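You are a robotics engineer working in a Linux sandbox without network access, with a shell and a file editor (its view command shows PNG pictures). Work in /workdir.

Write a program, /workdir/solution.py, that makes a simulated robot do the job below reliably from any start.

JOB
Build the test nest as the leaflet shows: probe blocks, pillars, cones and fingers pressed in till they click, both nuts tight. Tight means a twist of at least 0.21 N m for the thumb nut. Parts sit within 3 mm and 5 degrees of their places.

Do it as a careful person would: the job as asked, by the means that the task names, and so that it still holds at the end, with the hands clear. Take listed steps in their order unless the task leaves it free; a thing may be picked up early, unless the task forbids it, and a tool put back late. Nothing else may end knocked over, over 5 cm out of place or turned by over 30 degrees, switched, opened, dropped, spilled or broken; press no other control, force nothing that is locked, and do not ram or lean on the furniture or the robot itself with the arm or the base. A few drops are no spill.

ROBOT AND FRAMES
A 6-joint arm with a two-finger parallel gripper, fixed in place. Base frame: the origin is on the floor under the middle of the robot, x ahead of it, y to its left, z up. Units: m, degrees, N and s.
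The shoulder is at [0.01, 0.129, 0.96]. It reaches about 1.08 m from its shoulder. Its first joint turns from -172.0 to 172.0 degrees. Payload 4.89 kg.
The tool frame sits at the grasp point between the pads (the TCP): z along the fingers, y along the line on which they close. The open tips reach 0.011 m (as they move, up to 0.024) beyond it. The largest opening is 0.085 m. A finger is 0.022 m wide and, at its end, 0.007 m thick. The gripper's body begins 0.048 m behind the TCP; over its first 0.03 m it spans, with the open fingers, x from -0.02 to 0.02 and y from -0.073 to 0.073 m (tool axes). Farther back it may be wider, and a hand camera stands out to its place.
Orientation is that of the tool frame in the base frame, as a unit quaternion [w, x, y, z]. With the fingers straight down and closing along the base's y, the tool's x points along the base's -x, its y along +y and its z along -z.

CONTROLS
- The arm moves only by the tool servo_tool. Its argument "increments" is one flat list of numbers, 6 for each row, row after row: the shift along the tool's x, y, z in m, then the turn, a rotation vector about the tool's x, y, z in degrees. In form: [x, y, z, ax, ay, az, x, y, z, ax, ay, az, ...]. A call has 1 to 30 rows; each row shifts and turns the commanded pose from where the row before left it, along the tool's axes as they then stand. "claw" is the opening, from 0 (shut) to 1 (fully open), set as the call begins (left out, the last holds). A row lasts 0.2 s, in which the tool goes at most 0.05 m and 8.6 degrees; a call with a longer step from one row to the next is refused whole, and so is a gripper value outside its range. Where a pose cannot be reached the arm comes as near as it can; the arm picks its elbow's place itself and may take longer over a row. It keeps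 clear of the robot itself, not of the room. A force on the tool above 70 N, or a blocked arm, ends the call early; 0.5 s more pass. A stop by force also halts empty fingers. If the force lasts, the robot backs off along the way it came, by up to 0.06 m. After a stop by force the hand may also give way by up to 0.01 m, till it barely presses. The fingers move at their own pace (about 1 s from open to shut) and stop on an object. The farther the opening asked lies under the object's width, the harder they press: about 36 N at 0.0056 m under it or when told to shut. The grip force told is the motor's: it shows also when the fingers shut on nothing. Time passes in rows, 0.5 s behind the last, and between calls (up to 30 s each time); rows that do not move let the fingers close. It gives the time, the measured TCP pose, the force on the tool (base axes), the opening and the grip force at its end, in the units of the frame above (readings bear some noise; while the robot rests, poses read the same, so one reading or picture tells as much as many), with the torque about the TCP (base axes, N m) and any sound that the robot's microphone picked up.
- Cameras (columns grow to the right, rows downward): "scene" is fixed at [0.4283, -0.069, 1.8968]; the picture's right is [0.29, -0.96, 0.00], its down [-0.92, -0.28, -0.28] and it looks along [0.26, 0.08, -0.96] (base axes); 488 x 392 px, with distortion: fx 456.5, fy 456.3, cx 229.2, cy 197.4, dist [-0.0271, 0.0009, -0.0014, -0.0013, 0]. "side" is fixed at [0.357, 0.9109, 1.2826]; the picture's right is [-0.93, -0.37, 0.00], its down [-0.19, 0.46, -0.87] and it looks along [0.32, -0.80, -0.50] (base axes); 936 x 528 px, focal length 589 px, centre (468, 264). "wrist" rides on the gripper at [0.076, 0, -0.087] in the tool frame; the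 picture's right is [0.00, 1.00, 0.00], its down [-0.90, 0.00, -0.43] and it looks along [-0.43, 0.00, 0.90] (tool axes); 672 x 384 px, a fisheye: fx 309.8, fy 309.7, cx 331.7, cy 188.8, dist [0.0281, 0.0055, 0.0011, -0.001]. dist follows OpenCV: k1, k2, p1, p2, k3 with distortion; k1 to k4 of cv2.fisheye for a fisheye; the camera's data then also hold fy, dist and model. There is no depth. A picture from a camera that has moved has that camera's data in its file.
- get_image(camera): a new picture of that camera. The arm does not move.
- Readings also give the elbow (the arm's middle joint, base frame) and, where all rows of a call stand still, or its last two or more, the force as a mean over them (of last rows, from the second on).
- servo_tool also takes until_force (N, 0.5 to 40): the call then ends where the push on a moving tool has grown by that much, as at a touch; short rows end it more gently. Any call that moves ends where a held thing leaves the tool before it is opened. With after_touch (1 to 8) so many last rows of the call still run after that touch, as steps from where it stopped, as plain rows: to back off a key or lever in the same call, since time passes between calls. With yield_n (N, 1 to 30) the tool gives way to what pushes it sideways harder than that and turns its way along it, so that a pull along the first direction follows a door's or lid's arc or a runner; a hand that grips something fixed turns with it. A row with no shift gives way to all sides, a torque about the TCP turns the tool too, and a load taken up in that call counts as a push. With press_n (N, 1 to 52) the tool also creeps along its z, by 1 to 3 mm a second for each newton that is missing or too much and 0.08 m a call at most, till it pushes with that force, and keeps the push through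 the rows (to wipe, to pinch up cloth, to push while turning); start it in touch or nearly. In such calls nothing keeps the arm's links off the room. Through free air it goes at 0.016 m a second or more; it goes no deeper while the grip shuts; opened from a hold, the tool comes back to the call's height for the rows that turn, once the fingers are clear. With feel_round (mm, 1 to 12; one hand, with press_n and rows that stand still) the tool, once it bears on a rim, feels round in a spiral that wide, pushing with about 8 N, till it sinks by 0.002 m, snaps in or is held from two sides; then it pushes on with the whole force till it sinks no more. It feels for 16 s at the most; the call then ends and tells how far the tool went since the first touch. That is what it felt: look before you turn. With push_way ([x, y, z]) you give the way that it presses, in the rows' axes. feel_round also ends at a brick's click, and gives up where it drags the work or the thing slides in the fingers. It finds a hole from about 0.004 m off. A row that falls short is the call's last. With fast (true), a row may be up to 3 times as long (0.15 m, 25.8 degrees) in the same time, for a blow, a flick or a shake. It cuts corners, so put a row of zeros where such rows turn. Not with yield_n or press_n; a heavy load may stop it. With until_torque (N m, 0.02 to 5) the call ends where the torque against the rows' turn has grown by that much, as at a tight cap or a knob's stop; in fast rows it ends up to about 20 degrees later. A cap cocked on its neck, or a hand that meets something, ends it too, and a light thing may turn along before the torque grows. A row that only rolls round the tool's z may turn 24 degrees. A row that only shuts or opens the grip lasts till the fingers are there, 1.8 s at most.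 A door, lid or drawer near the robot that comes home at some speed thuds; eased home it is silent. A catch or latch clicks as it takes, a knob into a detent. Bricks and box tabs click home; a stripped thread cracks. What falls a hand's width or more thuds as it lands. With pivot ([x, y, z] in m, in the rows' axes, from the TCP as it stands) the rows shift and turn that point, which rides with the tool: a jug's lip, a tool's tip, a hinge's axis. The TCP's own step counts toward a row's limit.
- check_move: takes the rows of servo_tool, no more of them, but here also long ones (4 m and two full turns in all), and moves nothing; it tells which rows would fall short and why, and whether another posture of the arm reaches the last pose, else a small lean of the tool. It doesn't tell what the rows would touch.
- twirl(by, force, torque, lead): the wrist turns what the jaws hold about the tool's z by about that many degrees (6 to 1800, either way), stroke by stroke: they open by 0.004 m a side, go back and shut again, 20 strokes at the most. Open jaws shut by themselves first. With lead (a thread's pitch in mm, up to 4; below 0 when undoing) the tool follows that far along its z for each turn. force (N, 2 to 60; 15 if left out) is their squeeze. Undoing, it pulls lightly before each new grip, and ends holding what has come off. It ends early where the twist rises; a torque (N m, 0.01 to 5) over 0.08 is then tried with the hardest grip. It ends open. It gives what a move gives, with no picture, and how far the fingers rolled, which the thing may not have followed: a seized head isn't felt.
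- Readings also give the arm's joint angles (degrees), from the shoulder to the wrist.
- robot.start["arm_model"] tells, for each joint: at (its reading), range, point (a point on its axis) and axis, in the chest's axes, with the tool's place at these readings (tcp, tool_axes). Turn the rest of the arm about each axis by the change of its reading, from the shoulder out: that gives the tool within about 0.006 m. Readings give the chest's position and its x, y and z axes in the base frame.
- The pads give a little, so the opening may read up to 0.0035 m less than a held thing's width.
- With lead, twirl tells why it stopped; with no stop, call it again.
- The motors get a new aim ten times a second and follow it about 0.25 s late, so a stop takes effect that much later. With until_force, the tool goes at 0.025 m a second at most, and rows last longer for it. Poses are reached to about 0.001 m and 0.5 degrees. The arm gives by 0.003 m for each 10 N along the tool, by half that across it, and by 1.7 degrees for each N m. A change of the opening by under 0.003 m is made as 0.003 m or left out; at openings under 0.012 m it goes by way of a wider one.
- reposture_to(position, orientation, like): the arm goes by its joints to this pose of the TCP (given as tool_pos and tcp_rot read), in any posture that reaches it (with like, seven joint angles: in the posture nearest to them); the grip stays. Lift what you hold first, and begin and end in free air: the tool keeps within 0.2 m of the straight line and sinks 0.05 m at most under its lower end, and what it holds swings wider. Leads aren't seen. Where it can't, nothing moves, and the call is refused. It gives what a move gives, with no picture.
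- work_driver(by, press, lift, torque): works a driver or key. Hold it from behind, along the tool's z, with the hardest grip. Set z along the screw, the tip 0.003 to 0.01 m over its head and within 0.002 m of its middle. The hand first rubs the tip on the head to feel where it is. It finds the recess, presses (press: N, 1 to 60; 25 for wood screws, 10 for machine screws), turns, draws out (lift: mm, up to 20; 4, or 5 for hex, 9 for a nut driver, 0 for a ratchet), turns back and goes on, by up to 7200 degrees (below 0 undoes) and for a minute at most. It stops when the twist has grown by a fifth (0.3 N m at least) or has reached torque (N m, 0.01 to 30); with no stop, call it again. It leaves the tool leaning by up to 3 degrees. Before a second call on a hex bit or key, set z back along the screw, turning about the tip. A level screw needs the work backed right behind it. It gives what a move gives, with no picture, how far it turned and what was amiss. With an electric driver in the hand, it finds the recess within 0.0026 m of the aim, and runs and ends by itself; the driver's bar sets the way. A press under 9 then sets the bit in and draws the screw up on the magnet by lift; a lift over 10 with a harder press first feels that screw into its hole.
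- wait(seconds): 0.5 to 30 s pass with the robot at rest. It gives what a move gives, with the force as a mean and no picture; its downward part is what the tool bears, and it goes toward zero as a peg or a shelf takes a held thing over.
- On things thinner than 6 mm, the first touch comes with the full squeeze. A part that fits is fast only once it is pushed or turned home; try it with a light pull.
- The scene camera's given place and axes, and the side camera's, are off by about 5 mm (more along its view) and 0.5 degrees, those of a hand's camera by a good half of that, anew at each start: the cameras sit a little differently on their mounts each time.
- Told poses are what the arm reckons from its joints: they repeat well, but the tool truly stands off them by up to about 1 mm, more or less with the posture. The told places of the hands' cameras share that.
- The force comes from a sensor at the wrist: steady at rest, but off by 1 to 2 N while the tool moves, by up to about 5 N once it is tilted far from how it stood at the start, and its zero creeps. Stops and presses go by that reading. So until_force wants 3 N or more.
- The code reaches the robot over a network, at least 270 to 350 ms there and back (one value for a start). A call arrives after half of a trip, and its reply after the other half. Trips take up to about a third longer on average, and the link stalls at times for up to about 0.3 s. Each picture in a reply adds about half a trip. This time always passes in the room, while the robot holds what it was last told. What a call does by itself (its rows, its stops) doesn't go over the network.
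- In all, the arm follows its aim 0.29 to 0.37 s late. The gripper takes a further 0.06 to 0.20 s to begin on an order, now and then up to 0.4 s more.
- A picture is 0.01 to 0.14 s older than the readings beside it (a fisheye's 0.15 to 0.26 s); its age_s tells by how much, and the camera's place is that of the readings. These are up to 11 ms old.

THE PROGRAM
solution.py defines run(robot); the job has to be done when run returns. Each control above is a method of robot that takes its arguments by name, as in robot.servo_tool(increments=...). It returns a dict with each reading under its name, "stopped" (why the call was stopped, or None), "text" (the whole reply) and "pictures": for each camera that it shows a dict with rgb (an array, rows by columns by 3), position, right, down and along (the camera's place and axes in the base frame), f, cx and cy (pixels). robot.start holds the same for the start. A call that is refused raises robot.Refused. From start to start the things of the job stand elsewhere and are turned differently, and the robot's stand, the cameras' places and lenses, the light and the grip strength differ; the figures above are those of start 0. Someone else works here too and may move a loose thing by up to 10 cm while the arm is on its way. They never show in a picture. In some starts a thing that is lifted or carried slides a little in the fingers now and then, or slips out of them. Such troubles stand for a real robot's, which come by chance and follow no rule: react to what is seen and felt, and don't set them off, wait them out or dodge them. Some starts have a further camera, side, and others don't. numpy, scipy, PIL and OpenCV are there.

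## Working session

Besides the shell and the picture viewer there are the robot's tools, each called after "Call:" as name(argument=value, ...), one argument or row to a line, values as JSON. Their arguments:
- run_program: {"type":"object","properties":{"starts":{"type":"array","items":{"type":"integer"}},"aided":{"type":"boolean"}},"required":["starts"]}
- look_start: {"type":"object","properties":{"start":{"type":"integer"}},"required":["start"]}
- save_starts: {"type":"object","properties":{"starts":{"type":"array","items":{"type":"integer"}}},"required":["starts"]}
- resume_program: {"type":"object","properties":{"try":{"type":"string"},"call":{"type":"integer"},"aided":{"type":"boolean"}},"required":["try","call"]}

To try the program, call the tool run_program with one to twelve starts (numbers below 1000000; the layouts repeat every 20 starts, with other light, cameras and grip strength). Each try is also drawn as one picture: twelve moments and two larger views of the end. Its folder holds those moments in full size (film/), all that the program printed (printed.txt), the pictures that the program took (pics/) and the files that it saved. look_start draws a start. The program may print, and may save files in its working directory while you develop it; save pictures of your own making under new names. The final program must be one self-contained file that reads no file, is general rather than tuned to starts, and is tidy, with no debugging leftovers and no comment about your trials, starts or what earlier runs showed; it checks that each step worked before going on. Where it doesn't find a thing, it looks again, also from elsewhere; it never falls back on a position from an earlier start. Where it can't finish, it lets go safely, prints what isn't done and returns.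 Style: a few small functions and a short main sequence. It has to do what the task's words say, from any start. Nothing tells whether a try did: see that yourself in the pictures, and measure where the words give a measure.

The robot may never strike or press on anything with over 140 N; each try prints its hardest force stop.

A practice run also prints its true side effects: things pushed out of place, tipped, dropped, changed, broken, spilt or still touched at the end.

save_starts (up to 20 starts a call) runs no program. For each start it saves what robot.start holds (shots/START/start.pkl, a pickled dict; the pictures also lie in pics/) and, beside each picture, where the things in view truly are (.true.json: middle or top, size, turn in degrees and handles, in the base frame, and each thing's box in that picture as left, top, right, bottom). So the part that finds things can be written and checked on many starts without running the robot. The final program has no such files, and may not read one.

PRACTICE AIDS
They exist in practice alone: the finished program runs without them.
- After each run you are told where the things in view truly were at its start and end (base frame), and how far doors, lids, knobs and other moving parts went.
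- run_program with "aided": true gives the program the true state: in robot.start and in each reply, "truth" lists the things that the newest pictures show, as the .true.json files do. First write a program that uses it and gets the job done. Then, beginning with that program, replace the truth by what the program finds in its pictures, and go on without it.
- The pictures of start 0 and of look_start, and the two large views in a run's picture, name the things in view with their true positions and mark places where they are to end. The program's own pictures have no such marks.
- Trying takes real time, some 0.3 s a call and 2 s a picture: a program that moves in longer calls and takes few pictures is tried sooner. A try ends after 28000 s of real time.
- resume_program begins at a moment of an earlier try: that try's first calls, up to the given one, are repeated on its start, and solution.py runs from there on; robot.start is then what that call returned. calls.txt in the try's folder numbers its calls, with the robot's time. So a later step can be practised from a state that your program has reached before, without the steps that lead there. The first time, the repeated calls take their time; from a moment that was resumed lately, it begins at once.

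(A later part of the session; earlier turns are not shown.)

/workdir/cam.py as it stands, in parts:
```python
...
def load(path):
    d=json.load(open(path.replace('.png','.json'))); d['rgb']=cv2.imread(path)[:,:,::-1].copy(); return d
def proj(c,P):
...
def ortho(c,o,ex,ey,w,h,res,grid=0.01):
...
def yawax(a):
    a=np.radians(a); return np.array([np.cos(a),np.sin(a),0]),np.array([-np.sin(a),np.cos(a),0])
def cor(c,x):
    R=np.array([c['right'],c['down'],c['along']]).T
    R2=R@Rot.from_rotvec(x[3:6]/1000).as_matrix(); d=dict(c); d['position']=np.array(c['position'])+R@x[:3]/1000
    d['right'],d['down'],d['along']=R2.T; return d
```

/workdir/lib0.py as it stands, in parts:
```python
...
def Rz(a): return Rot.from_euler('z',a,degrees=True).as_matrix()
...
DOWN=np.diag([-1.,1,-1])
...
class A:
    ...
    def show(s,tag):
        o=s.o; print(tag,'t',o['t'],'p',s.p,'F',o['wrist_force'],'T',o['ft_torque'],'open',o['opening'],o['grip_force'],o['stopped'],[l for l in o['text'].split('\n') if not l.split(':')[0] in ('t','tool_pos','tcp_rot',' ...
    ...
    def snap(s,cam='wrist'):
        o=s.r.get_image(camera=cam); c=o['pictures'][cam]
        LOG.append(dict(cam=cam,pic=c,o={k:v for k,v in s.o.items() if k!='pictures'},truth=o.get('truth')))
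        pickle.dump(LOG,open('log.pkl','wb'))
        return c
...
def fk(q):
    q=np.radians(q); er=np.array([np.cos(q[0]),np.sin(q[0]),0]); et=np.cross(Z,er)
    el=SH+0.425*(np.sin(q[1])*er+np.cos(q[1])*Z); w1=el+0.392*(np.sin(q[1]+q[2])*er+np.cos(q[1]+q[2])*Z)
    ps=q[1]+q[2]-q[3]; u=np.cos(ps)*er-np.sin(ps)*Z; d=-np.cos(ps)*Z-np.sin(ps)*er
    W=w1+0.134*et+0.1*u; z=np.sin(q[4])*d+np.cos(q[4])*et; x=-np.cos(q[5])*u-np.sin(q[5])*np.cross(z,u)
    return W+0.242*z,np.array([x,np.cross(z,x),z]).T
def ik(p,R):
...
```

```bash
cd /workdir; cat runs/004_start1/out.txt | grep -v "^go" | cut -c1-200 | sed 's/\[[0-9. ,-]*, 0.0, [0-9. ,-]*\]$//'
```

```text
0.0006 1 d [ 0.1 -0.1  0.6] err [-0.6 -0.6 -0.9] [0. 0. 0.] 
0.0006 1 d [ 0.1 -0.5  0.3] err [ 0.9 -0.3  0.8] [0. 0. 0.] 
0.0006 1 d [ 0.4  0.3 -0.2] err [-0.5 -0.2  0.1] [0. 0. 0.] 
0.0006 1 d [-0.5 -0.3  0. ] err [ 0.5  0.3 -0. ] [0. 0. 0.] 
0.0006 1 d [-0.5 -0.  -0.3] err [-1.  -0.1 -0.5] [0. 0. 0.] 
0.001 1 d [-0.8 -0.6 -0.3] err [ 0.3 -0.3  0.4] [0. 0. 0.] 
0.001 1 d [ 0.4  0.9 -0.1] err [0.3 0.1 0. ] [0. 0. 0.] 
0.001 1 d [ 0.9 -0.4  0.2] err [-0.1 -0.2 -0.1] [0. 0. 0.] 
0.001 1 d [ 0.8  0.1 -0.6] err [-0.2  0.6 -0.4] [0. 0. 0.] 
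0.001 1 d [-0.9 -0.4  0.2] err [ 0.1 -0.5  1. ] [0. 0. 0.] 
0.0015 1 d [-1.5 -0.3 -0.2] err [ 0.3  0.2 -1.2] [0. 0. 0.] 
0.0015 1 d [1.2 0.5 0.8] err [-0.5  0.2  0.5] [0. 0. 0.] 
0.0015 1 d [-1.  -0.2  1.1] err [-0.  -0.6 -0.1] [0. 0. 0.] 
0.0015 1 d [ 0.9 -0.8  0.9] err [-0.1  0.3  0.1] [0. 0. 0.] 
0.0015 1 d [1.3 0.7 0.3] err [ 0.2 -0.4  0. ] [0. 0. 0.] 
0.002 1 d [-0.3  1.2  1.6] err [-0.   0.3  0.2] [0. 0. 0.] 
0.002 1 d [1.6 1.2 0.3] err [-0.5  0.3 -0.6] [0. 0. 0.] 
0.002 1 d [-1.8 -0.   1. ] err [ 0.3 -0.4  0.1] [0. 0. 0.] 
0.002 1 d [-1.8  0.6  0.6] err [0.2 0.7 0.2] [0. 0. 0.] 
0.002 1 d [ 0.9 -1.6 -0.9] err [ 0.4 -0.4  0.4] [-0.11 -0.   -0.  ] 
0.004 1 d [-0.8 -2.2  3.2] err [ 0.  -0.3 -0.1] [0. 0. 0.] 
0.004 1 d [-3.1  2.  -1.6] err [-0.3  0.6  0.5] [0.11 0.   0.  ] 
0.004 1 d [2.9 2.4 1.2] err [-0.2 -0.6 -0.3] [0. 0. 0.] 
0.004 1 d [-3.8  0.1  1.2] err [-0.2  0.1 -0.2] [0. 0. 0.] 
0.004 1 d [ 1.9 -1.1  3.4] err [-0.2 -0.3 -0.4] [0. 0. 0.] 
0.002 5 d [-1.5 -0.8  1.1] err [ 1.1  0.3 -0.1] [0. 0. 0.] 
0.002 5 d [0.  2.  0.2] err [-1.1  0.   0.1] [0. 0. 0.] 
0.002 5 d [-1.  -0.6 -1.7] err [ 0.2 -0.2  0.4] [0. 0. 0.] 
0.002 5 d [-1.7  0.8  0.8] err [-0.   0.5  0.3] [0. 0. 0.] 
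0.002 5 d [ 1.1 -0.7  1.5] err [-0.1 -0.2 -0.4] [0. 0. 0.] 
0.004 5 d [-0.7  3.8 -1. ] err [ 0.7 -0.1 -0.1] [0. 0. 0.] 
0.004 5 d [-2.3  0.8  3.2] err [-0.2  1.   0.2] [0. 0. 0.] 
0.004 5 d [ 0.4 -1.6 -3.6] err [-0.1  0.3  0.1] [0. 0. 0.] 
0.004 5 d [-3.1  1.1  2.2] err [ 0.2 -0.2 -0. ] [0. 0. 0.] 
0.004 5 d [-0.5 -3.1  2.5] err [ 0.2 -0.6 -0.8] [0. 0. 0.] 
0.01 3 d [-8.  -4.5  3.9] err [0.1 0.3 0.4] [-0.11 -0.11 -0.  ] 
0.01 3 d [-9.6  1.6 -2.5] err [-0.4  0.1  0.4] [0.11 0.   0.  ] 
0.01 3 d [ 4.5 -3.1  8.4] err [-0.2 -0.1 -0.5] [-0.    0.11  0.  ] 
0.01 3 d [ 4.  -4.3  8.1] err [0.1 0.4 0.2] [0. 0. 0.] 
0.01 3 d [4.5 5.2 7.2] err [0.2 0.3 0.3] [0. 0. 0.] 
0.03 1 d [20.4 21.9  2. ] err [-0.2  0.2  0. ] [0.11 0.11 0.  ] 
0.03 1 d [-26.3  -2.5 -14.2] err [ 0.4 -0.4 -0.5] [-0.23 -0.23 -0.  ] 
0.03 1 d [-27.5   5.  -11. ] err [-0.4  0.3 -0.2] [0.11 0.   0.  ] 
0.03 1 d [-20.7 -21.    5.4] err [ 0.5 -0.3  0.1] [-0.11 -0.11 -0.  ] 
0.03 1 d [ 7.9 29.  -0.3] err [-0.9 -0.3  0. ] [0.23 0.23 0.  ] 
0.03 5 d [14.9 20.1 16.5] err [ 0.6 -0.  -0.2] [-0.11  0.   -0.  ] 
0.03 5 d [-26.4  13.7   3.8] err [-0.5 -0.1  0.2] [0. 0. 0.] 
0.03 5 d [18.7 16.4 16.9] err [-0.1  0.3  0.1] [0. 0. 0.] 
0.03 5 d [  4.9  -5.5 -29.1] err [ 0.7 -0.1 -0.3] [0. 0. 0.] 
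0.03 5 d [ -2.4 -17.9  24. ] err [-0.6 -0.   0. ] [-0.11 -0.   -0.  ] 
down err [0.6 0.1 0.4] [0.11 0.   0.  ]
down err [-0.4 -0.   0.2] [0. 0. 0.]
down err [ 0.3 -0.3 -0.9] [0. 0. 0.]
down err [-0.1  0.3  0.7] [0. 0. 0.]
down err [ 0.1 -0.4 -0.2] [0. 0. 0.]
down err [ 0.2  0.1 -0.3] [0. 0. 0.]
down err [-0.8  0.5 -0.1] [0. 0. 0.]
down err [ 0.3 -1.3  0.9] [0. 0. 0.]
claw t 104.2 p [ 0.5197 -0.019   0.85  ] F [0.7, 0.3, -0.1] T [-0.05, 0.09, -0.01] open 0.0853 0.0 None ['mean force: [0.82, 0.23, -0.06]']
touch t 109.4 p [ 0.5203 -0.0205  0.7502] F [0.2, -0.2, 1.6] T [0.0, 0.08, 0.04] open 0.0853 0.0 stopped in row 14: the force on the tool changed by as much as was asked; the commanded pose now lies o
rest t 110.8 p [ 0.5203 -0.0205  0.7502] F [0.2, 0.1, 1.4] T [-0.03, 0.07, 0.03] open 0.0853 0.5 None ['mean force: [0.24, 0.24, 1.21]']
claw t 113.7 p [ 0.52   -0.0197  0.7901] F [0.7, 0.2, 0.0] T [-0.01, 0.11, 0.0] open 0.0644 0.2 None ['mean force: [0.65, 0.13, 0.04]']
touch t 118.0 p [ 0.5202 -0.0201  0.7571] F [0.1, 0.3, 2.2] T [-0.04, 0.05, 0.03] open 0.0644 0.2 stopped in row 11: the force on the tool changed by as much as was asked; the commanded pose now lies 
rest t 119.3 p [ 0.5202 -0.02    0.7572] F [0.4, 0.7, 1.1] T [-0.09, 0.08, 0.02] open 0.0644 0.1 None ['mean force: [0.41, 0.58, 1.16]']
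claw t 122.2 p [ 0.5198 -0.02    0.7897] F [0.9, 0.3, -0.2] T [-0.05, 0.13, 0.01] open 0.0424 0.1 None ['mean force: [0.74, 0.19, -0.26]']
touch t 126.0 p [ 0.52   -0.02    0.7615] F [0.2, 0.0, 0.5] T [0.01, 0.04, 0.03] open 0.0424 0.1 stopped in row 9: the force on the tool changed by as much as was asked; the commanded pose now lies on
rest t 127.4 p [ 0.52   -0.02    0.7615] F [0.2, 0.1, 0.5] T [0.01, 0.06, 0.02] open 0.0424 0.1 None ['mean force: [0.13, 0.07, 0.64]']
claw t 130.2 p [ 0.5199 -0.0197  0.7904] F [0.6, -0.2, -0.2] T [0.03, 0.08, 0.02] open 0.0304 0.1 None ['mean force: [0.53, -0.07, -0.5]']
touch t 133.9 p [ 0.5209 -0.0205  0.7629] F [0.4, 0.8, 0.9] T [-0.12, 0.07, 0.02] open 0.0304 0.1 stopped in row 8: the force on the tool changed by as much as was asked; the commanded pose now lies o
rest t 135.4 p [ 0.521  -0.0205  0.7629] F [0.3, 0.6, 0.6] T [-0.08, 0.06, 0.03] open 0.0304 0.1 None ['mean force: [0.48, 0.7, 0.69]']
claw t 138.0 p [ 0.5197 -0.0199  0.7896] F [0.1, 0.2, -0.5] T [-0.03, 0.03, -0.01] open 0.0211 0.2 None ['mean force: [0.18, 0.15, -0.5]']
touch t 141.9 p [ 0.5199 -0.0201  0.7635] F [0.7, 0.3, 0.7] T [-0.05, 0.12, 0.01] open 0.0211 0.0 stopped in row 8: the force on the tool changed by as much as was asked; the commanded pose now lies o
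rest t 143.2 p [ 0.52   -0.0201  0.7635] F [0.8, 0.2, 0.5] T [-0.05, 0.13, 0.02] open 0.0211 0.0 None ['mean force: [0.81, 0.1, 0.62]']
claw t 146.0 p [ 0.52   -0.0201  0.79  ] F [0.4, 0.2, -0.6] T [-0.04, 0.07, 0.01] open 0.0125 0.1 None ['mean force: [0.42, 0.04, -0.53]']
touch t 149.7 p [ 0.5197 -0.0198  0.7636] F [0.5, 0.1, 1.4] T [-0.02, 0.12, 0.01] open 0.0125 0.0 stopped in row 8: the force on the tool changed by as much as was asked; the commanded pose now lies o
rest t 151.0 p [ 0.5198 -0.0198  0.7636] F [0.6, 0.2, 0.8] T [-0.05, 0.09, 0.0] open 0.0125 0.1 None ['mean force: [0.69, 0.21, 0.87]']
claw t 153.8 p [ 0.52   -0.02    0.7905] F [0.3, 0.3, -0.4] T [-0.05, 0.04, 0.0] open 0.0 25.1 None ['mean force: [0.34, 0.19, -0.45]']
touch t 157.6 p [ 0.5196 -0.02    0.7633] F [-0.5, 0.7, 1.7] T [-0.04, 0.0, 0.01] open 0.0 25.0 stopped in row 8: the force on the tool changed by as much as was asked; the commanded pose now lies on 
rest t 158.9 p [ 0.5197 -0.0201  0.7633] F [0.4, 0.4, 0.8] T [-0.05, 0.02, 0.02] open 0.0 25.1 None ['mean force: [0.18, 0.34, 0.57]']
```

```bash
cd /workdir; grep -m1 touch runs/004_start1/out.txt | cut -c90-; cat >> lib0.py <<'E'
def tip(w): return 0.0238-0.05715+np.sqrt(0.05715**2-(w/2-0.006)**2)
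def unit(a): return np.array([np.cos(np.radians(a)),np.sin(np.radians(a)),0])
def pose(R,p):
    T=np.eye(4); T[:3,:3]=R; T[:3,3]=p; return T
def frame(x,z,p): return pose(np.array([x,np.cross(z,x),z]).T,p)
def up(T,d):
    T=T.copy(); T[:3,3]+=d if np.ndim(d) else [0,0,d]; return T
inv=np.linalg.inv
class B(A):
    def __init__(s,r):
        super().__init__(r); s.cmd=pose(s.R,s.p)
    @property
    def T(s): return pose(s.R,s.p)
    def path(s,Ts,still=0,**kw):
        rows=[]
        for T in Ts:
            D=inv(s.cmd)@T; rows.append(np.r_[D[:3,3],Rot.from_matrix(D[:3,:3]).as_rotvec(degrees=True)]); s.cmd=T
        rows+=[[0]*6]*still
        for i in range(0,len(rows),30):
            s.rows(rows[i:i+30],**kw)
            if s.o['stopped'] or 'press_n' in kw or 'yield_n' in kw: s.cmd=s.T; break
    def line(s,T,step=0.04,**kw):
        rv=Rot.from_matrix(s.cmd[:3,:3].T@T[:3,:3]).as_rotvec(); d=T[:3,3]-s.cmd[:3,3]
        n=int(max(1,np.ceil(np.linalg.norm(d)/step),np.ceil(np.degrees(np.linalg.norm(rv))/8)))
        s.path([pose(s.cmd[:3,:3]@Rot.from_rotvec(rv*i/n).as_matrix(),s.cmd[:3,3]+d*i/n) for i in range(1,n+1)],**kw)
    def joint(s,T,speed=1,**kw):
        q0=ik(s.cmd[:3,3],s.cmd[:3,:3]); q1=ik(T[:3,3],T[:3,:3]); assert q1 is not None
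        n=1
        while True:
            P=[s.cmd]+[pose(*fk(q0+(q1-q0)*i/n)[::-1]) for i in range(1,n)]+[T]
            Ds=[inv(P[i])@P[i+1] for i in range(n)]
            if all(np.linalg.norm(D[:3,3])<0.048*speed and np.degrees(Rot.from_matrix(D[:3,:3]).magnitude())<8.4*speed for D in Ds): break
            n+=1
        if speed>1: kw['fast']=True
        s.path(P[1:],**kw)
    def fine(s,T,n=3,tol=0.00025):
        for i in range(n):
            e=T[:3,3]-s.p
            if np.linalg.norm(e)<tol: break
            s.line(up(pose(T[:3,:3],s.cmd[:3,3]),e))
    def grip(s,w):
        s.rows([[0]*6],claw=w/0.085); s.show('grip')
    def touch(s,d,f=4,step=0.002,**kw):
        s.line(up(s.cmd,d),step=step,until_force=f,**kw)
def lying_grasp(theta,w,r,s2,clear=0.001,flip=False):
    """tool pose in the part's frame: z axis, x up when lying"""
    t=np.radians(theta); n=np.array([1.,0,0]); a=Z
    z=-(np.cos(t)*n+np.sin(t)*a); x=np.cos(t)*a-np.sin(t)*n
    c2=s2*a+(clear-r+0.022*np.sin(t))*n
    return frame(-x if flip else x,z,c2+0.011*x-tip(w)*z)
E
cat lib0.py > solution.py; cat >> solution.py <<'E'
import sys
def run(robot):
    sys.stdout=open('out.txt','w',buffering=1)
    a=B(robot)
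    ax=unit(217)
    P=frame(Z,ax,np.array([0.8085,0.428,0.747])-0.008*ax)
    G=lying_grasp(30,0.014,0.007,0.003)
    T=P@G
    a.joint(up(T,0.12),speed=2.5,claw=0.03/0.085)
    a.line(up(T,0.01)); a.snap()
    a.line(T,step=0.005); a.fine(T); a.show('at')
    a.grip(0); a.snap()
    a.line(up(T,0.2)); a.snap(); 
    base=pose(Rz(91.84),[0.6444,0.1091,0.7611])
    H=base@pose(np.eye(3),[0.078,0.058,0])
    for ang in (150,140,130,120):
        T=pose(Rz(ang),H[:3,3])@G
        print(ang,ik(T[:3,3],T[:3,:3]))
    T=pose(Rz(130),H[:3,3])@G
    a.joint(up(T,0.2),speed=2)
    a.line(up(T,0.012),still=2); a.fine(up(T,0.012)); a.snap(); a.snap('side'); a.show('above')
    for d in [(x,0) for x in (-3,-2,-1.5,-1,-.5,0,.5,1,1.5,2,3)]+[(0,x) for x in (-3,-2,-1.5,-1,-.5,0,.5,1,1.5,2,3)]:
        U=up(T,np.array([d[0],d[1],11])/1000)
        a.line(U); a.fine(U,1); e0=(a.p-T[:3,3])*1000
        a.touch(-0.008,4,0.001)
        print(d,'from',e0.round(1),'to',((a.p-T[:3,3])*1000).round(1),a.o['wrist_force'],bool(a.o['stopped']),a.o['opening'])
        a.line(up(a.cmd,T[2,3]+0.011-a.cmd[2,3]),step=0.005)
    a.snap()
    U=up(T,0.011); a.line(U); a.fine(U)
    a.rows([[0]*6]*2,press_n=25,feel_round=4,push_way=list(-a.R[2])); a.cmd=a.T; a.show('feel'); print((a.p-T[:3,3])*1000); a.snap(); a.snap('side')
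    a.grip(0.03)
    a.line(up(a.cmd,0.05)); a.snap()
E
```

```text
853 0.0 stopped in row 14: the force on the tool changed by as much as was asked; the commanded pose now lies on the row's line, as far along as the tool got ["stopped in row 14: the force on the tool changed by as much as was asked; the commanded pose now lies on the row's line, as far along as the tool got"]
```

Call:
run_program(
  starts=[1],
)

```text
start 1: the program ran to its end; ended at 165 s after 117 calls; force stops 0; side effects: none; picture: runs/005_start1/film.png
truly, at the start (base frame, m): nest base middle [0.645, 0.11, 0.8], turned 92.0 degrees; carrier plate middle [0.542, -0.202, 0.771], turned -73.0 degrees; reference board middle [0.715, -0.105, 0.764], turned -90.0 degrees; spacer sleeve middle [0.819, -0.232, 0.76], turned -13.0 degrees; spacer sleeve middle [0.769, 0.048, 0.76], turned -58.0 degrees; press bar middle [0.495, 0.125, 0.762], turned -94.0 degrees; red probe block middle [0.532, 0.602, 0.75], turned 168.0 degrees; blue probe block middle [0.447, 0.332, 0.749], turned 15.0 degrees; yellow probe block middle [0.727, 0.577, 0.752], turned -120.0 degrees; support pillar middle [0.809, 0.428, 0.747], turned 37.0 degrees; support pillar middle [0.529, 0.286, 0.747], turned -11.0 degrees; support pillar middle [0.455, 0.294, 0.747], turned 80.0 degrees; support pillar middle [0.459, 0.392, 0.747], turned 43.0 degrees; guide cone middle [0.454, 0.488, 0.746], turned -154.0 degrees; guide cone middle [0.474, 0.568, 0.746], turned -38.0 degrees; guide cone middle [0.791, 0.571, 0.746], turned -89.0 degrees
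truly, at the end (base frame, m): nest base middle [0.645, 0.11, 0.8], turned 92.0 degrees; carrier plate middle [0.542, -0.202, 0.771], turned -73.0 degrees; reference board middle [0.715, -0.105, 0.764], turned -90.0 degrees; spacer sleeve middle [0.819, -0.232, 0.76], turned -13.0 degrees; spacer sleeve middle [0.769, 0.048, 0.76], turned -58.0 degrees; press bar middle [0.495, 0.125, 0.762], turned -94.0 degrees; red probe block middle [0.532, 0.602, 0.75], turned 168.0 degrees; blue probe block middle [0.447, 0.332, 0.749], turned 15.0 degrees; yellow probe block middle [0.727, 0.577, 0.752], turned -120.0 degrees; support pillar middle [0.584, 0.186, 0.769], turned 139.0 degrees; support pillar middle [0.529, 0.286, 0.747], turned -11.0 degrees; support pillar middle [0.455, 0.294, 0.747], turned 80.0 degrees; support pillar middle [0.459, 0.392, 0.747], turned 43.0 degrees; guide cone middle [0.454, 0.488, 0.746], turned -154.0 degrees; guide cone middle [0.474, 0.568, 0.746], turned -38.0 degrees; guide cone middle [0.791, 0.571, 0.746], turned -89.0 degrees
```

```bash
cd /workdir; cat runs/005_start1/out.txt | cut -c1-600; cat > mont.py <<'E'
import sys,pickle,cv2,numpy as np
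L=pickle.load(open(f'runs/{sys.argv[1]}/log.pkl','rb'))
idx=[int(a) for a in sys.argv[2:]] or range(len(L))
from cam import proj
ims=[]
for i in idx:
    l=L[i]; im=l['pic']['rgb'][:,:,::-1]
    if l['cam']=='wrist': im=im[64:,176:496]
    else:
        u,v=proj(l['pic'],l['o']['tool_pos']).astype(int); im=np.pad(im,((200,200),(200,200),(0,0)))[v+120:v+280,u+120:u+280]
    im=cv2.resize(im,(480,480),interpolation=cv2.INTER_CUBIC); cv2.putText(im,str(i),(5,25),0,.8,(0,0,255),2); ims.append(im)
while len(ims)%4: ims.append(ims[0]*0)
cv2.imwrite('v/a.jpg',np.vstack([np.hstack(ims[i:i+4]) for i in range(0,len(ims),4)]),[1,92])
E
python3 mont.py 005_start1 0 1 2 3 4 6 7 8
```

```text
at t 9.4 p [0.7953 0.4179 0.7668] F [1.2, -4.1, 3.6] T [0.07, 0.32, 0.44] open 0.0304 0.1 None []
grip t 11.2 p [0.7951 0.4182 0.7669] F [1.3, -4.7, 2.9] T [0.09, 0.29, 0.47] open 0.014 34.4 None ['mean force: [1.35, -4.62, 2.94]']
150 [  25.0775   50.9788  126.0457  221.7811  135.2412 -144.3923]
140 [  27.568    48.9692  122.4513  204.8823  143.1775 -129.5447]
130 [  28.9358   46.3177  118.6305  183.3348  148.2039 -111.3598]
120 [ 29.381   43.8343 113.5744 158.4807 149.9942 -91.2379]
above t 23.3 p [0.5716 0.2005 0.7974] F [-0.9, -0.5, 0.7] T [0.18, -0.04, 0.22] open 0.014 33.9 None []
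(-3, 0) from [-3.1  0.2 10.8] to [-3.2  0.   9.1] [-0.6, -0.2, 1.6] True 0.014
(-2, 0) from [-2.1 -0.4 11.1] to [-1.8 -0.2  9. ] [-1.1, -0.6, 1.1] True 0.014
(-1.5, 0) from [-1.5 -0.2 10.7] to [-1.7  0.2  8.5] [0.5, -0.4, 1.2] True 0.014
(-1, 0) from [-0.6 -0.2 10.9] to [-0.8 -0.2  6.5] [-0.5, -0.5, 1.8] True 0.014
(-0.5, 0) from [-0.4  1.2 11.6] to [-0.6  0.5  8.3] [-1.0, -0.8, 0.8] True 0.014
(0, 0) from [ 0.6  0.4 10.2] to [0.7 0.6 9.1] [-1.1, -0.3, 1.6] True 0.014
(0.5, 0) from [ 0.1 -0.3 10.9] to [0.2 0.2 8.8] [-1.0, -0.5, 0.7] True 0.014
(1, 0) from [ 1.3 -0.5 10.8] to [-0.   0.1  8.5] [-1.5, -1.9, 1.2] True 0.0136
(1.5, 0) from [ 1.7 -0.1 10.2] to [1.1 0.5 8.9] [-0.6, 0.1, 1.3] True 0.0136
(2, 0) from [ 2.1  0.  10.7] to [ 1.8 -0.2  9.1] [-0.7, -0.5, 2.0] True 0.0136
(3, 0) from [ 3.3  0.1 10.7] to [2.9 0.6 8.9] [-1.0, -0.3, 1.5] True 0.0136
(0, -3) from [ 0.5 -3.  10.8] to [-0.6 -2.5  8.8] [-0.3, 0.1, 1.6] True 0.0136
(0, -2) from [ 1.1 -2.1 10.8] to [ 0.1 -1.6  9. ] [-0.7, -0.1, 1.8] True 0.0136
(0, -1.5) from [ 0.3 -1.6 11.7] to [ 0.3 -1.4  8.8] [-1.0, 0.0, 1.3] True 0.0136
(0, -1) from [ 0.5 -1.5 10.4] to [ 0.1 -1.4  9.1] [-0.9, -0.2, 1.7] True 0.0136
(0, -0.5) from [ 0.3 -1.6 10.8] to [-0.4 -0.3  7. ] [-1.0, 0.3, 1.4] True 0.0136
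(0, 0) from [-0.5 -0.3 11.1] to [-0.9  0.3  6.9] [-0.8, -1.1, 1.8] True 0.0136
(0, 0.5) from [ 0.8  0.4 11.1] to [0.6 0.3 8.6] [-0.9, -0.4, 1.8] True 0.0136
(0, 1) from [-0.3  0.9 11.6] to [-0.7  0.4  8.1] [-1.4, -1.5, 1.6] True 0.0136
(0, 1.5) from [-0.   1.3 11. ] to [-0.7  1.9  8.9] [-0.5, -0.6, 1.4] True 0.0136
(0, 2) from [ 0.1  1.4 11.8] to [-0.9  1.8  8.9] [-0.7, -0.6, 1.3] True 0.0136
(0, 3) from [ 0.1  2.8 10.9] to [-0.   2.8  8.9] [-1.0, -0.3, 1.0] True 0.0136
feel t 160.4 p [0.5703 0.2011 0.7816] F [-1.2, -0.3, 3.2] T [0.15, -0.08, 0.23] open 0.0136 33.5 stopped in row 2: it sank and bears again, or is held from two sides; the commanded pose is now the measured one ['mean force: [-1.37, -0.16, 9.41]', 'the tool went since the first touch: [-0.0005, 0.001, -0.0097]', 'heard: snap', 'stopped in row 2: it sank and bears again, or is held from two sides; the commanded pose is now the measured one']
[-0.7029  0.5021 -3.9219]
grip t 163.2 p [0.5703 0.2012 0.7816] F [-1.3, -0.6, 1.4] T [0.22, -0.03, 0.24] open 0.0295 0.0 None ['mean force: [-1.09, -0.5, 1.62]']
```

View /workdir/v/a.jpg

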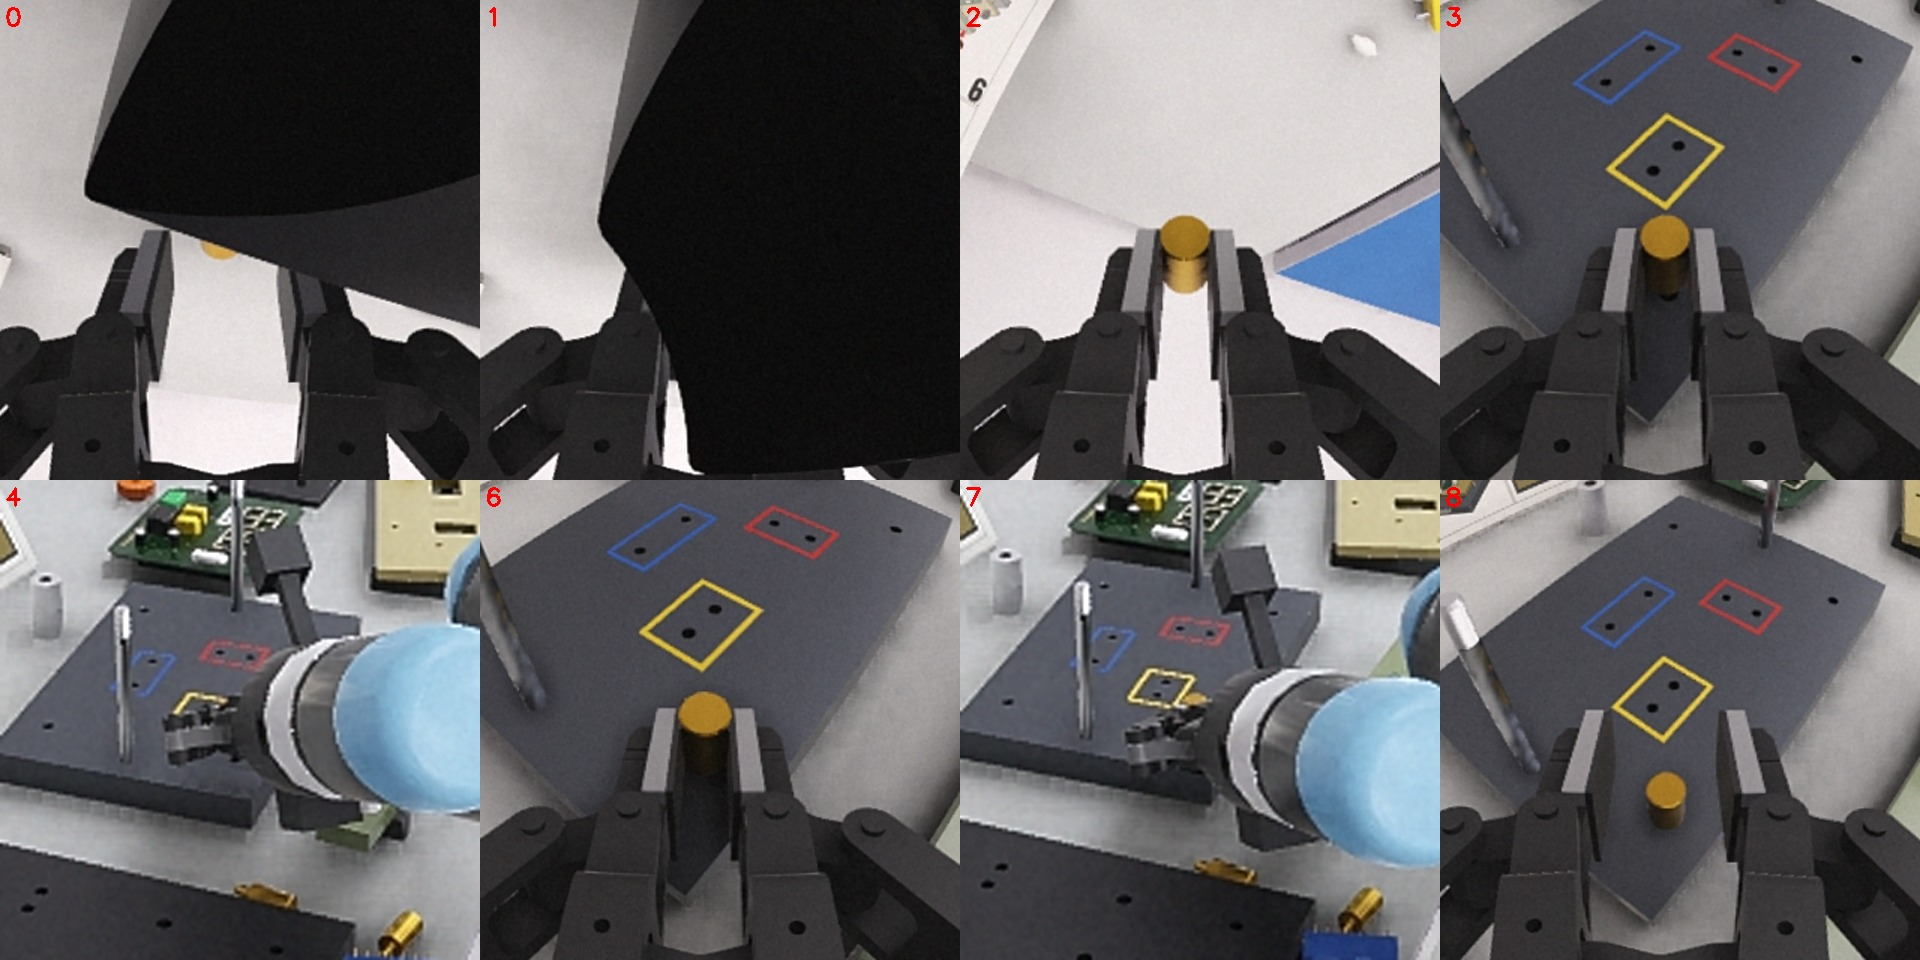

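```bash
cd /workdir; python3 - <<'E'
from cam import *
import pickle
L=pickle.load(open('runs/003_start1/log.pkl','rb')); m=np.load('runs/003_start1/mount.npy')
W=[cor(l['pic'],m) for l in L if l['cam']=='wrist']
r=[]
for z in (0.7576,0.773):
    r.append(np.hstack([ortho(W[i],[0.7145,-0.1055,z],*yawax(-90),0.14,0.13,0.00022) for i in (9,10,11)]))
cv2.imwrite('v/a.jpg',np.vstack(r),[1,92])
E
```

```text
(no output)
```

View /workdir/v/a.jpg

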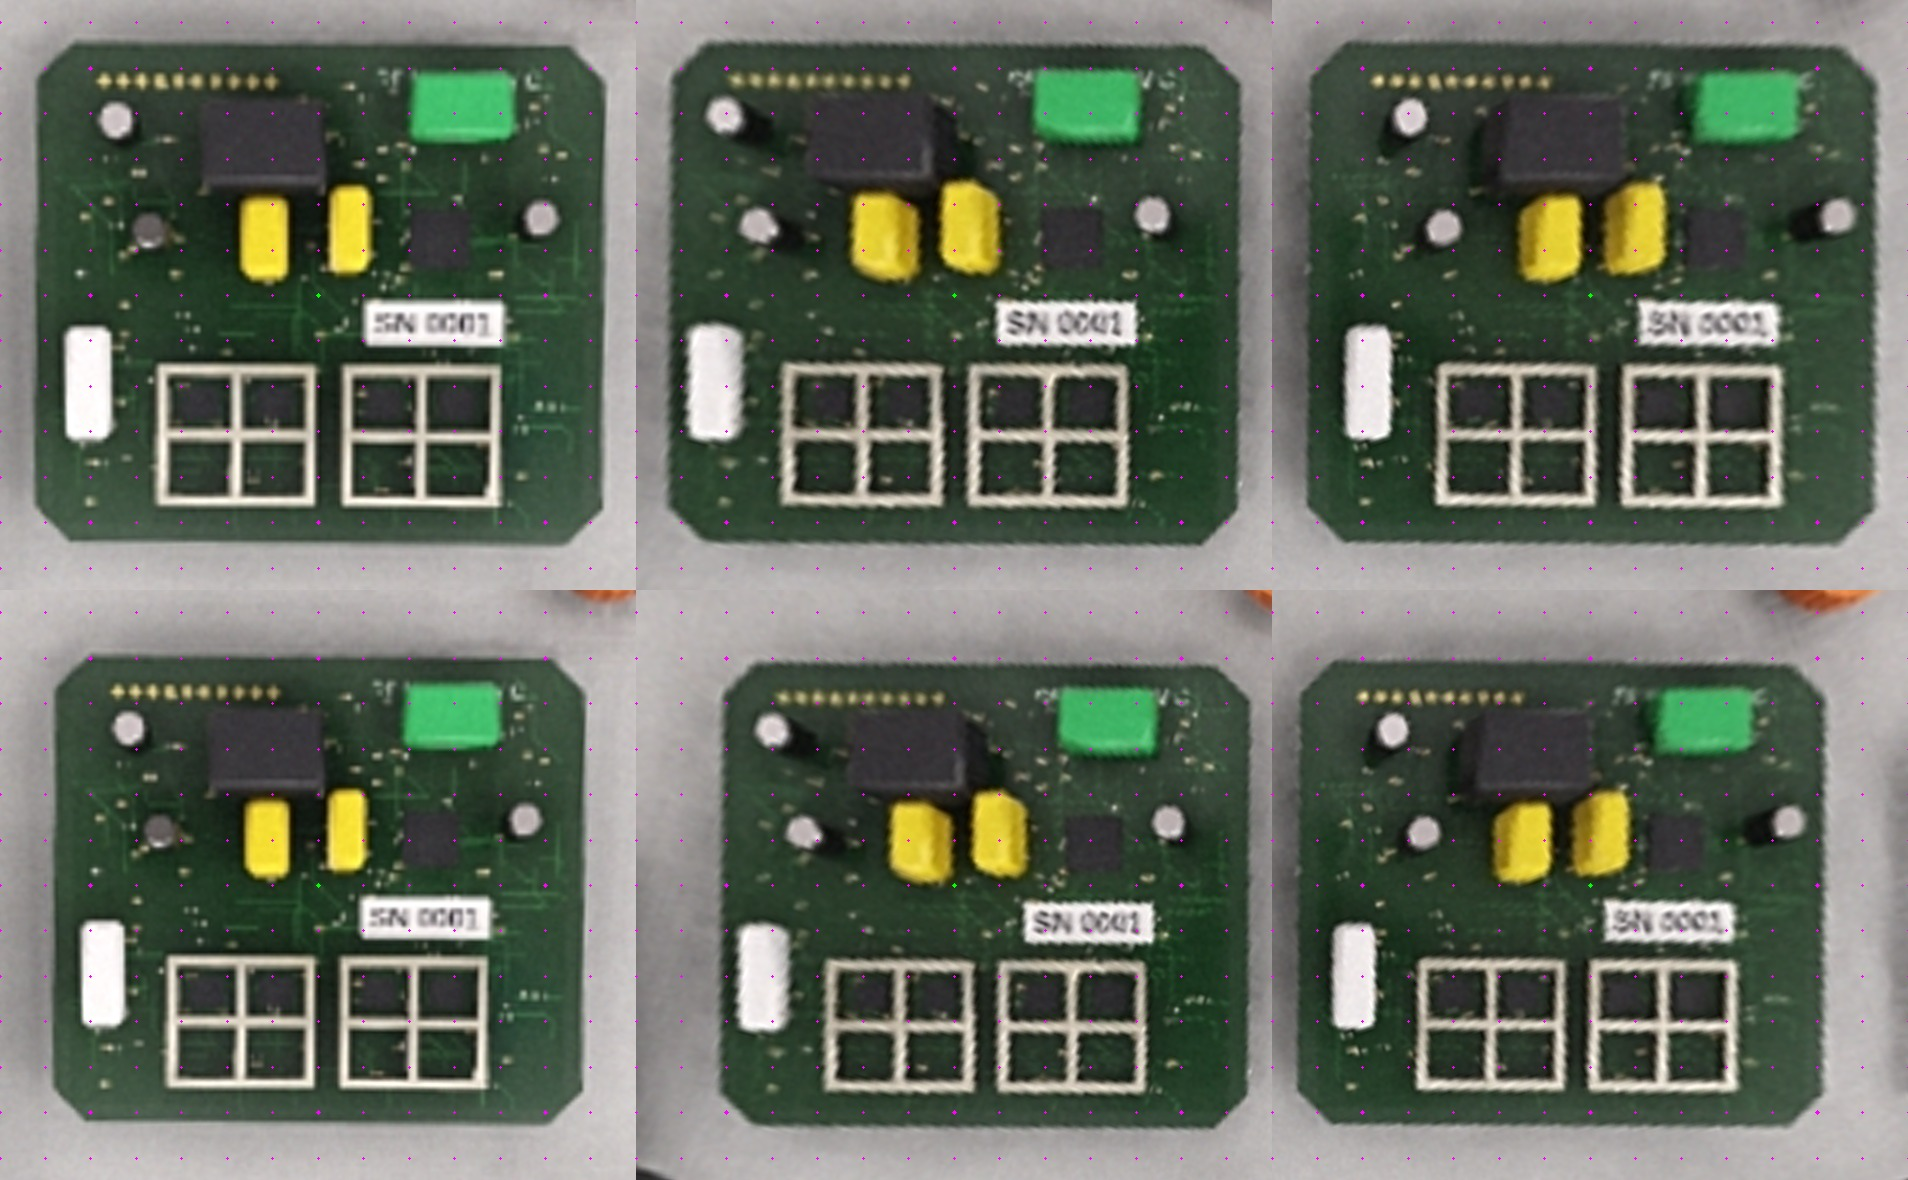

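```bash
cd /workdir; python3 - <<'E'
from cam import *
import pickle
L=pickle.load(open('runs/003_start1/log.pkl','rb')); m=np.load('runs/003_start1/mount.npy')
W=[cor(l['pic'],m) for l in L if l['cam']=='wrist']
c=[0.54139,-0.20255]
cv2.imwrite('v/b.jpg',np.hstack([ortho(W[6],c+[z],*yawax(-73.39),0.24,0.16,0.00025) for z in (0.7638,0.786)]),[1,92])
E
cat lib0.py > solution.py; cat >> solution.py <<'E'
import sys
def run(robot):
    sys.stdout=open('out.txt','w',buffering=1)
    a=B(robot)
    def lift(P,x,y,z,yaw,w,wo):
        T=P@pose(Rz(yaw)@DOWN,[x,y,z+tip(w)])
        a.joint(up(T,0.12),speed=2.5,claw=wo/0.085)
        a.line(up(T,0.03)); a.fine(up(T,0.03)); a.rows([[0]*6]*2); a.show('above')
        a.touch(-0.03,5,0.005); a.show('at'); print((a.p-T[:3,3])*1000)
        a.grip(0); a.snap()
        a.line(up(T,0.05),step=0.01,still=3); a.show('lifted'); a.snap(); a.snap('side')
        a.line(up(T,[0.0,0.05,0.05]),step=0.025); a.line(up(T,0.05),step=0.025,still=10); a.show('shaken');  a.snap()
        a.touch(-0.05,6,0.005); a.show('down'); print((a.p-T[:3,3])*1000)
        a.grip(wo); a.line(up(T,0.1))
    C=pose(Rz(-73.39),[0.54139,-0.20255,0.7638])
    lift(C,0,-0.05425,-0.0065,0,0.0375,0.042)
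    Bo=pose(Rz(-90),[0.7145,-0.1055,0.7576])
    lift(Bo,-0.0024,0.007,0.003,90,0.027,0.036)
    lift(Bo,-0.0113,0.0335,0.003,90,0.025,0.031)
    lift(C,-0.094,-0.052,0.003,119,0.018,0.03)
E
```

```text
(no output)
```

Call:
run_program(
  starts=[1],
)

```text
start 1: the program ran to its end; ended at 117 s after 72 calls; force stops 0; side effects: none; picture: runs/006_start1/film.png
truly, at the start (base frame, m): nest base middle [0.645, 0.11, 0.8], turned 92.0 degrees; carrier plate middle [0.542, -0.202, 0.771], turned -73.0 degrees; reference board middle [0.715, -0.105, 0.764], turned -90.0 degrees; spacer sleeve middle [0.819, -0.232, 0.76], turned -13.0 degrees; spacer sleeve middle [0.769, 0.048, 0.76], turned -58.0 degrees; press bar middle [0.495, 0.125, 0.762], turned -94.0 degrees; red probe block middle [0.532, 0.602, 0.75], turned 168.0 degrees; blue probe block middle [0.447, 0.332, 0.749], turned 15.0 degrees; yellow probe block middle [0.727, 0.577, 0.752], turned -120.0 degrees; support pillar middle [0.809, 0.428, 0.747], turned 37.0 degrees; support pillar middle [0.529, 0.286, 0.747], turned -11.0 degrees; support pillar middle [0.455, 0.294, 0.747], turned 80.0 degrees; support pillar middle [0.459, 0.392, 0.747], turned 43.0 degrees; guide cone middle [0.454, 0.488, 0.746], turned -154.0 degrees; guide cone middle [0.474, 0.568, 0.746], turned -38.0 degrees; guide cone middle [0.791, 0.571, 0.746], turned -89.0 degrees
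truly, at the end (base frame, m): nest base middle [0.645, 0.11, 0.8], turned 92.0 degrees; carrier plate middle [0.541, -0.2, 0.771], turned -73.0 degrees; reference board middle [0.717, -0.105, 0.764], turned -90.0 degrees; spacer sleeve middle [0.819, -0.232, 0.76], turned -13.0 degrees; spacer sleeve middle [0.769, 0.048, 0.76], turned -58.0 degrees; press bar middle [0.495, 0.125, 0.762], turned -94.0 degrees; red probe block middle [0.532, 0.602, 0.75], turned 168.0 degrees; blue probe block middle [0.447, 0.332, 0.749], turned 15.0 degrees; yellow probe block middle [0.727, 0.577, 0.752], turned -120.0 degrees; support pillar middle [0.809, 0.428, 0.747], turned 37.0 degrees; support pillar middle [0.529, 0.286, 0.747], turned -11.0 degrees; support pillar middle [0.455, 0.294, 0.747], turned 80.0 degrees; support pillar middle [0.459, 0.392, 0.747], turned 43.0 degrees; guide cone middle [0.454, 0.488, 0.746], turned -154.0 degrees; guide cone middle [0.474, 0.568, 0.746], turned -38.0 degrees; guide cone middle [0.791, 0.571, 0.746], turned -89.0 degrees
```

```bash
cd /workdir; cat runs/006_start1/out.txt | cut -c1-200; python3 mont.py 006_start1 0 1 2 3 4 5 6 7 8 9 10 11 12 13 14 15; python3 -c "
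import cv2
a=cv2.imread('v/a.jpg');b=cv2.imread('v/b.jpg');import numpy as np
a=cv2.resize(a,None,fx=.75,fy=.75,interpolation=cv2.INTER_AREA);cv2.imwrite('v/a.jpg',a)"
```

```text
above t 8.9 p [ 0.4894 -0.2179  0.8101] F [0.7, 0.3, 0.2] T [-0.06, 0.11, 0.02] open 0.0416 0.1 None ['mean force: [0.69, 0.2, 0.23]']
at t 11.3 p [ 0.4896 -0.2181  0.7792] F [0.4, 0.6, 0.8] T [-0.08, 0.07, 0.03] open 0.0416 0.0 None []
[ 0.1963 -0.0423 -0.4596]
grip t 12.9 p [ 0.4895 -0.2182  0.7794] F [0.1, 0.5, 0.9] T [-0.1, 0.1, 0.04] open 0.0368 34.1 None ['mean force: [0.23, 0.47, 0.83]']
lifted t 16.2 p [ 0.4903 -0.2173  0.8295] F [0.4, 0.3, -4.5] T [-0.12, 0.31, 0.02] open 0.0368 33.7 None ['mean force: [0.31, 0.36, -4.45]']
shaken t 22.6 p [ 0.4902 -0.2177  0.8299] F [0.1, 0.9, -4.2] T [-0.21, 0.26, 0.02] open 0.0368 33.9 None ['mean force: [0.36, 0.78, -4.36]']
down t 26.4 p [ 0.4898 -0.2185  0.78  ] F [0.2, 0.1, -3.9] T [-0.08, 0.25, 0.02] open 0.0368 33.9 None []
[ 0.3963 -0.4423  0.3404]
grip t 28.0 p [ 0.4907 -0.2177  0.7801] F [0.9, 0.1, 1.2] T [0.0, 0.14, 0.01] open 0.0428 0.0 None ['mean force: [0.63, 0.24, 0.06]']
above t 39.5 p [ 0.7217 -0.1037  0.8143] F [0.6, -0.1, 0.1] T [-0.01, 0.09, 0.03] open 0.0368 0.0 None ['mean force: [0.42, -0.03, 0.04]']
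at t 41.9 p [ 0.7214 -0.1034  0.7843] F [0.6, -0.6, 1.7] T [0.02, 0.07, 0.02] open 0.0364 0.1 None []
[-0.1    -0.3     0.3943]
grip t 43.5 p [ 0.7219 -0.1026  0.7843] F [0.4, 0.5, 0.9] T [-0.01, 0.05, 0.03] open 0.0265 34.0 None ['mean force: [0.31, 0.18, 1.02]']
lifted t 46.8 p [ 0.722  -0.1031  0.8349] F [0.4, 0.2, -1.2] T [-0.03, 0.08, 0.0] open 0.0265 33.9 None ['mean force: [0.37, 0.27, -0.97]']
shaken t 52.8 p [ 0.7225 -0.1036  0.8354] F [0.5, 0.8, -0.9] T [-0.11, 0.09, 0.02] open 0.0265 33.9 None ['mean force: [0.57, 0.61, -0.77]']
down t 56.5 p [ 0.7223 -0.103   0.7856] F [0.6, -0.1, 0.0] T [0.03, 0.1, 0.01] open 0.0265 33.9 None []
[0.8    0.1    1.6943]
grip t 58.1 p [ 0.7223 -0.103   0.7856] F [0.5, -0.2, 0.8] T [0.02, 0.07, 0.02] open 0.0364 0.0 None ['mean force: [0.58, -0.24, 0.71]']
above t 68.2 p [ 0.748  -0.0933  0.8132] F [0.4, 0.1, 0.6] T [-0.04, 0.06, 0.01] open 0.0316 0.1 None ['mean force: [0.29, 0.19, 0.68]']
at t 70.5 p [ 0.7483 -0.0939  0.784 ] F [0.8, -0.7, 1.3] T [0.01, 0.08, 0.03] open 0.0312 0.1 None []
[ 0.3     0.3    -0.0292]
grip t 72.1 p [ 0.7482 -0.0934  0.7831] F [0.5, 0.5, 0.7] T [0.0, 0.11, 0.02] open 0.026 33.8 None ['mean force: [0.56, 0.06, 1.0]']
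lifted t 75.5 p [ 0.7489 -0.0942  0.835 ] F [0.6, 0.2, -1.2] T [-0.02, 0.08, 0.02] open 0.026 33.8 None ['mean force: [0.54, 0.17, -1.1]']
shaken t 81.5 p [ 0.7493 -0.0936  0.8352] F [1.2, 0.5, -0.4] T [-0.07, 0.17, -0.01] open 0.026 33.6 None ['mean force: [0.79, 0.48, -0.46]']
down t 85.2 p [ 0.7491 -0.0937  0.7854] F [0.3, 0.2, 0.1] T [0.0, 0.02, 0.01] open 0.026 33.8 None []
[1.1    0.5    1.3708]
grip t 86.7 p [ 0.7491 -0.0937  0.7856] F [0.4, 0.1, 0.8] T [-0.01, 0.05, 0.01] open 0.0308 0.1 None ['mean force: [0.42, 0.17, 0.41]']
above t 96.3 p [ 0.4657 -0.1272  0.8206] F [0.7, -0.4, 0.1] T [0.06, 0.09, 0.01] open 0.0308 0.1 None ['mean force: [0.77, -0.32, 0.17]']
at t 98.7 p [ 0.4653 -0.1268  0.79  ] F [0.8, 0.0, 0.6] T [-0.01, 0.1, 0.02] open 0.0308 0.0 None []
[ 0.6106  0.5369 -0.5212]
grip t 100.2 p [ 0.4656 -0.1271  0.7904] F [2.4, -0.9, 0.9] T [-0.08, 0.09, 0.04] open 0.0181 33.8 None ['mean force: [1.66, -0.6, 0.67]']
lifted t 103.7 p [ 0.4654 -0.127   0.8409] F [0.7, 0.0, -4.3] T [0.33, 0.4, 0.02] open 0.0181 33.6 None ['mean force: [0.49, -0.03, -4.39]']
shaken t 109.8 p [ 0.4659 -0.1268  0.8414] F [0.3, 0.3, -4.2] T [0.28, 0.37, 0.02] open 0.0181 33.9 None ['mean force: [0.31, 0.13, -4.31]']
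down t 113.5 p [ 0.4656 -0.1269  0.7925] F [0.4, -0.3, -2.8] T [0.26, 0.26, 0.01] open 0.0181 33.9 None []
[0.9106 0.4369 1.9788]
grip t 115.0 p [ 0.4658 -0.1268  0.7914] F [0.5, 0.0, 0.1] T [-0.01, 0.07, 0.03] open 0.03 0.0 None ['mean force: [0.43, 0.06, -0.29]']
```

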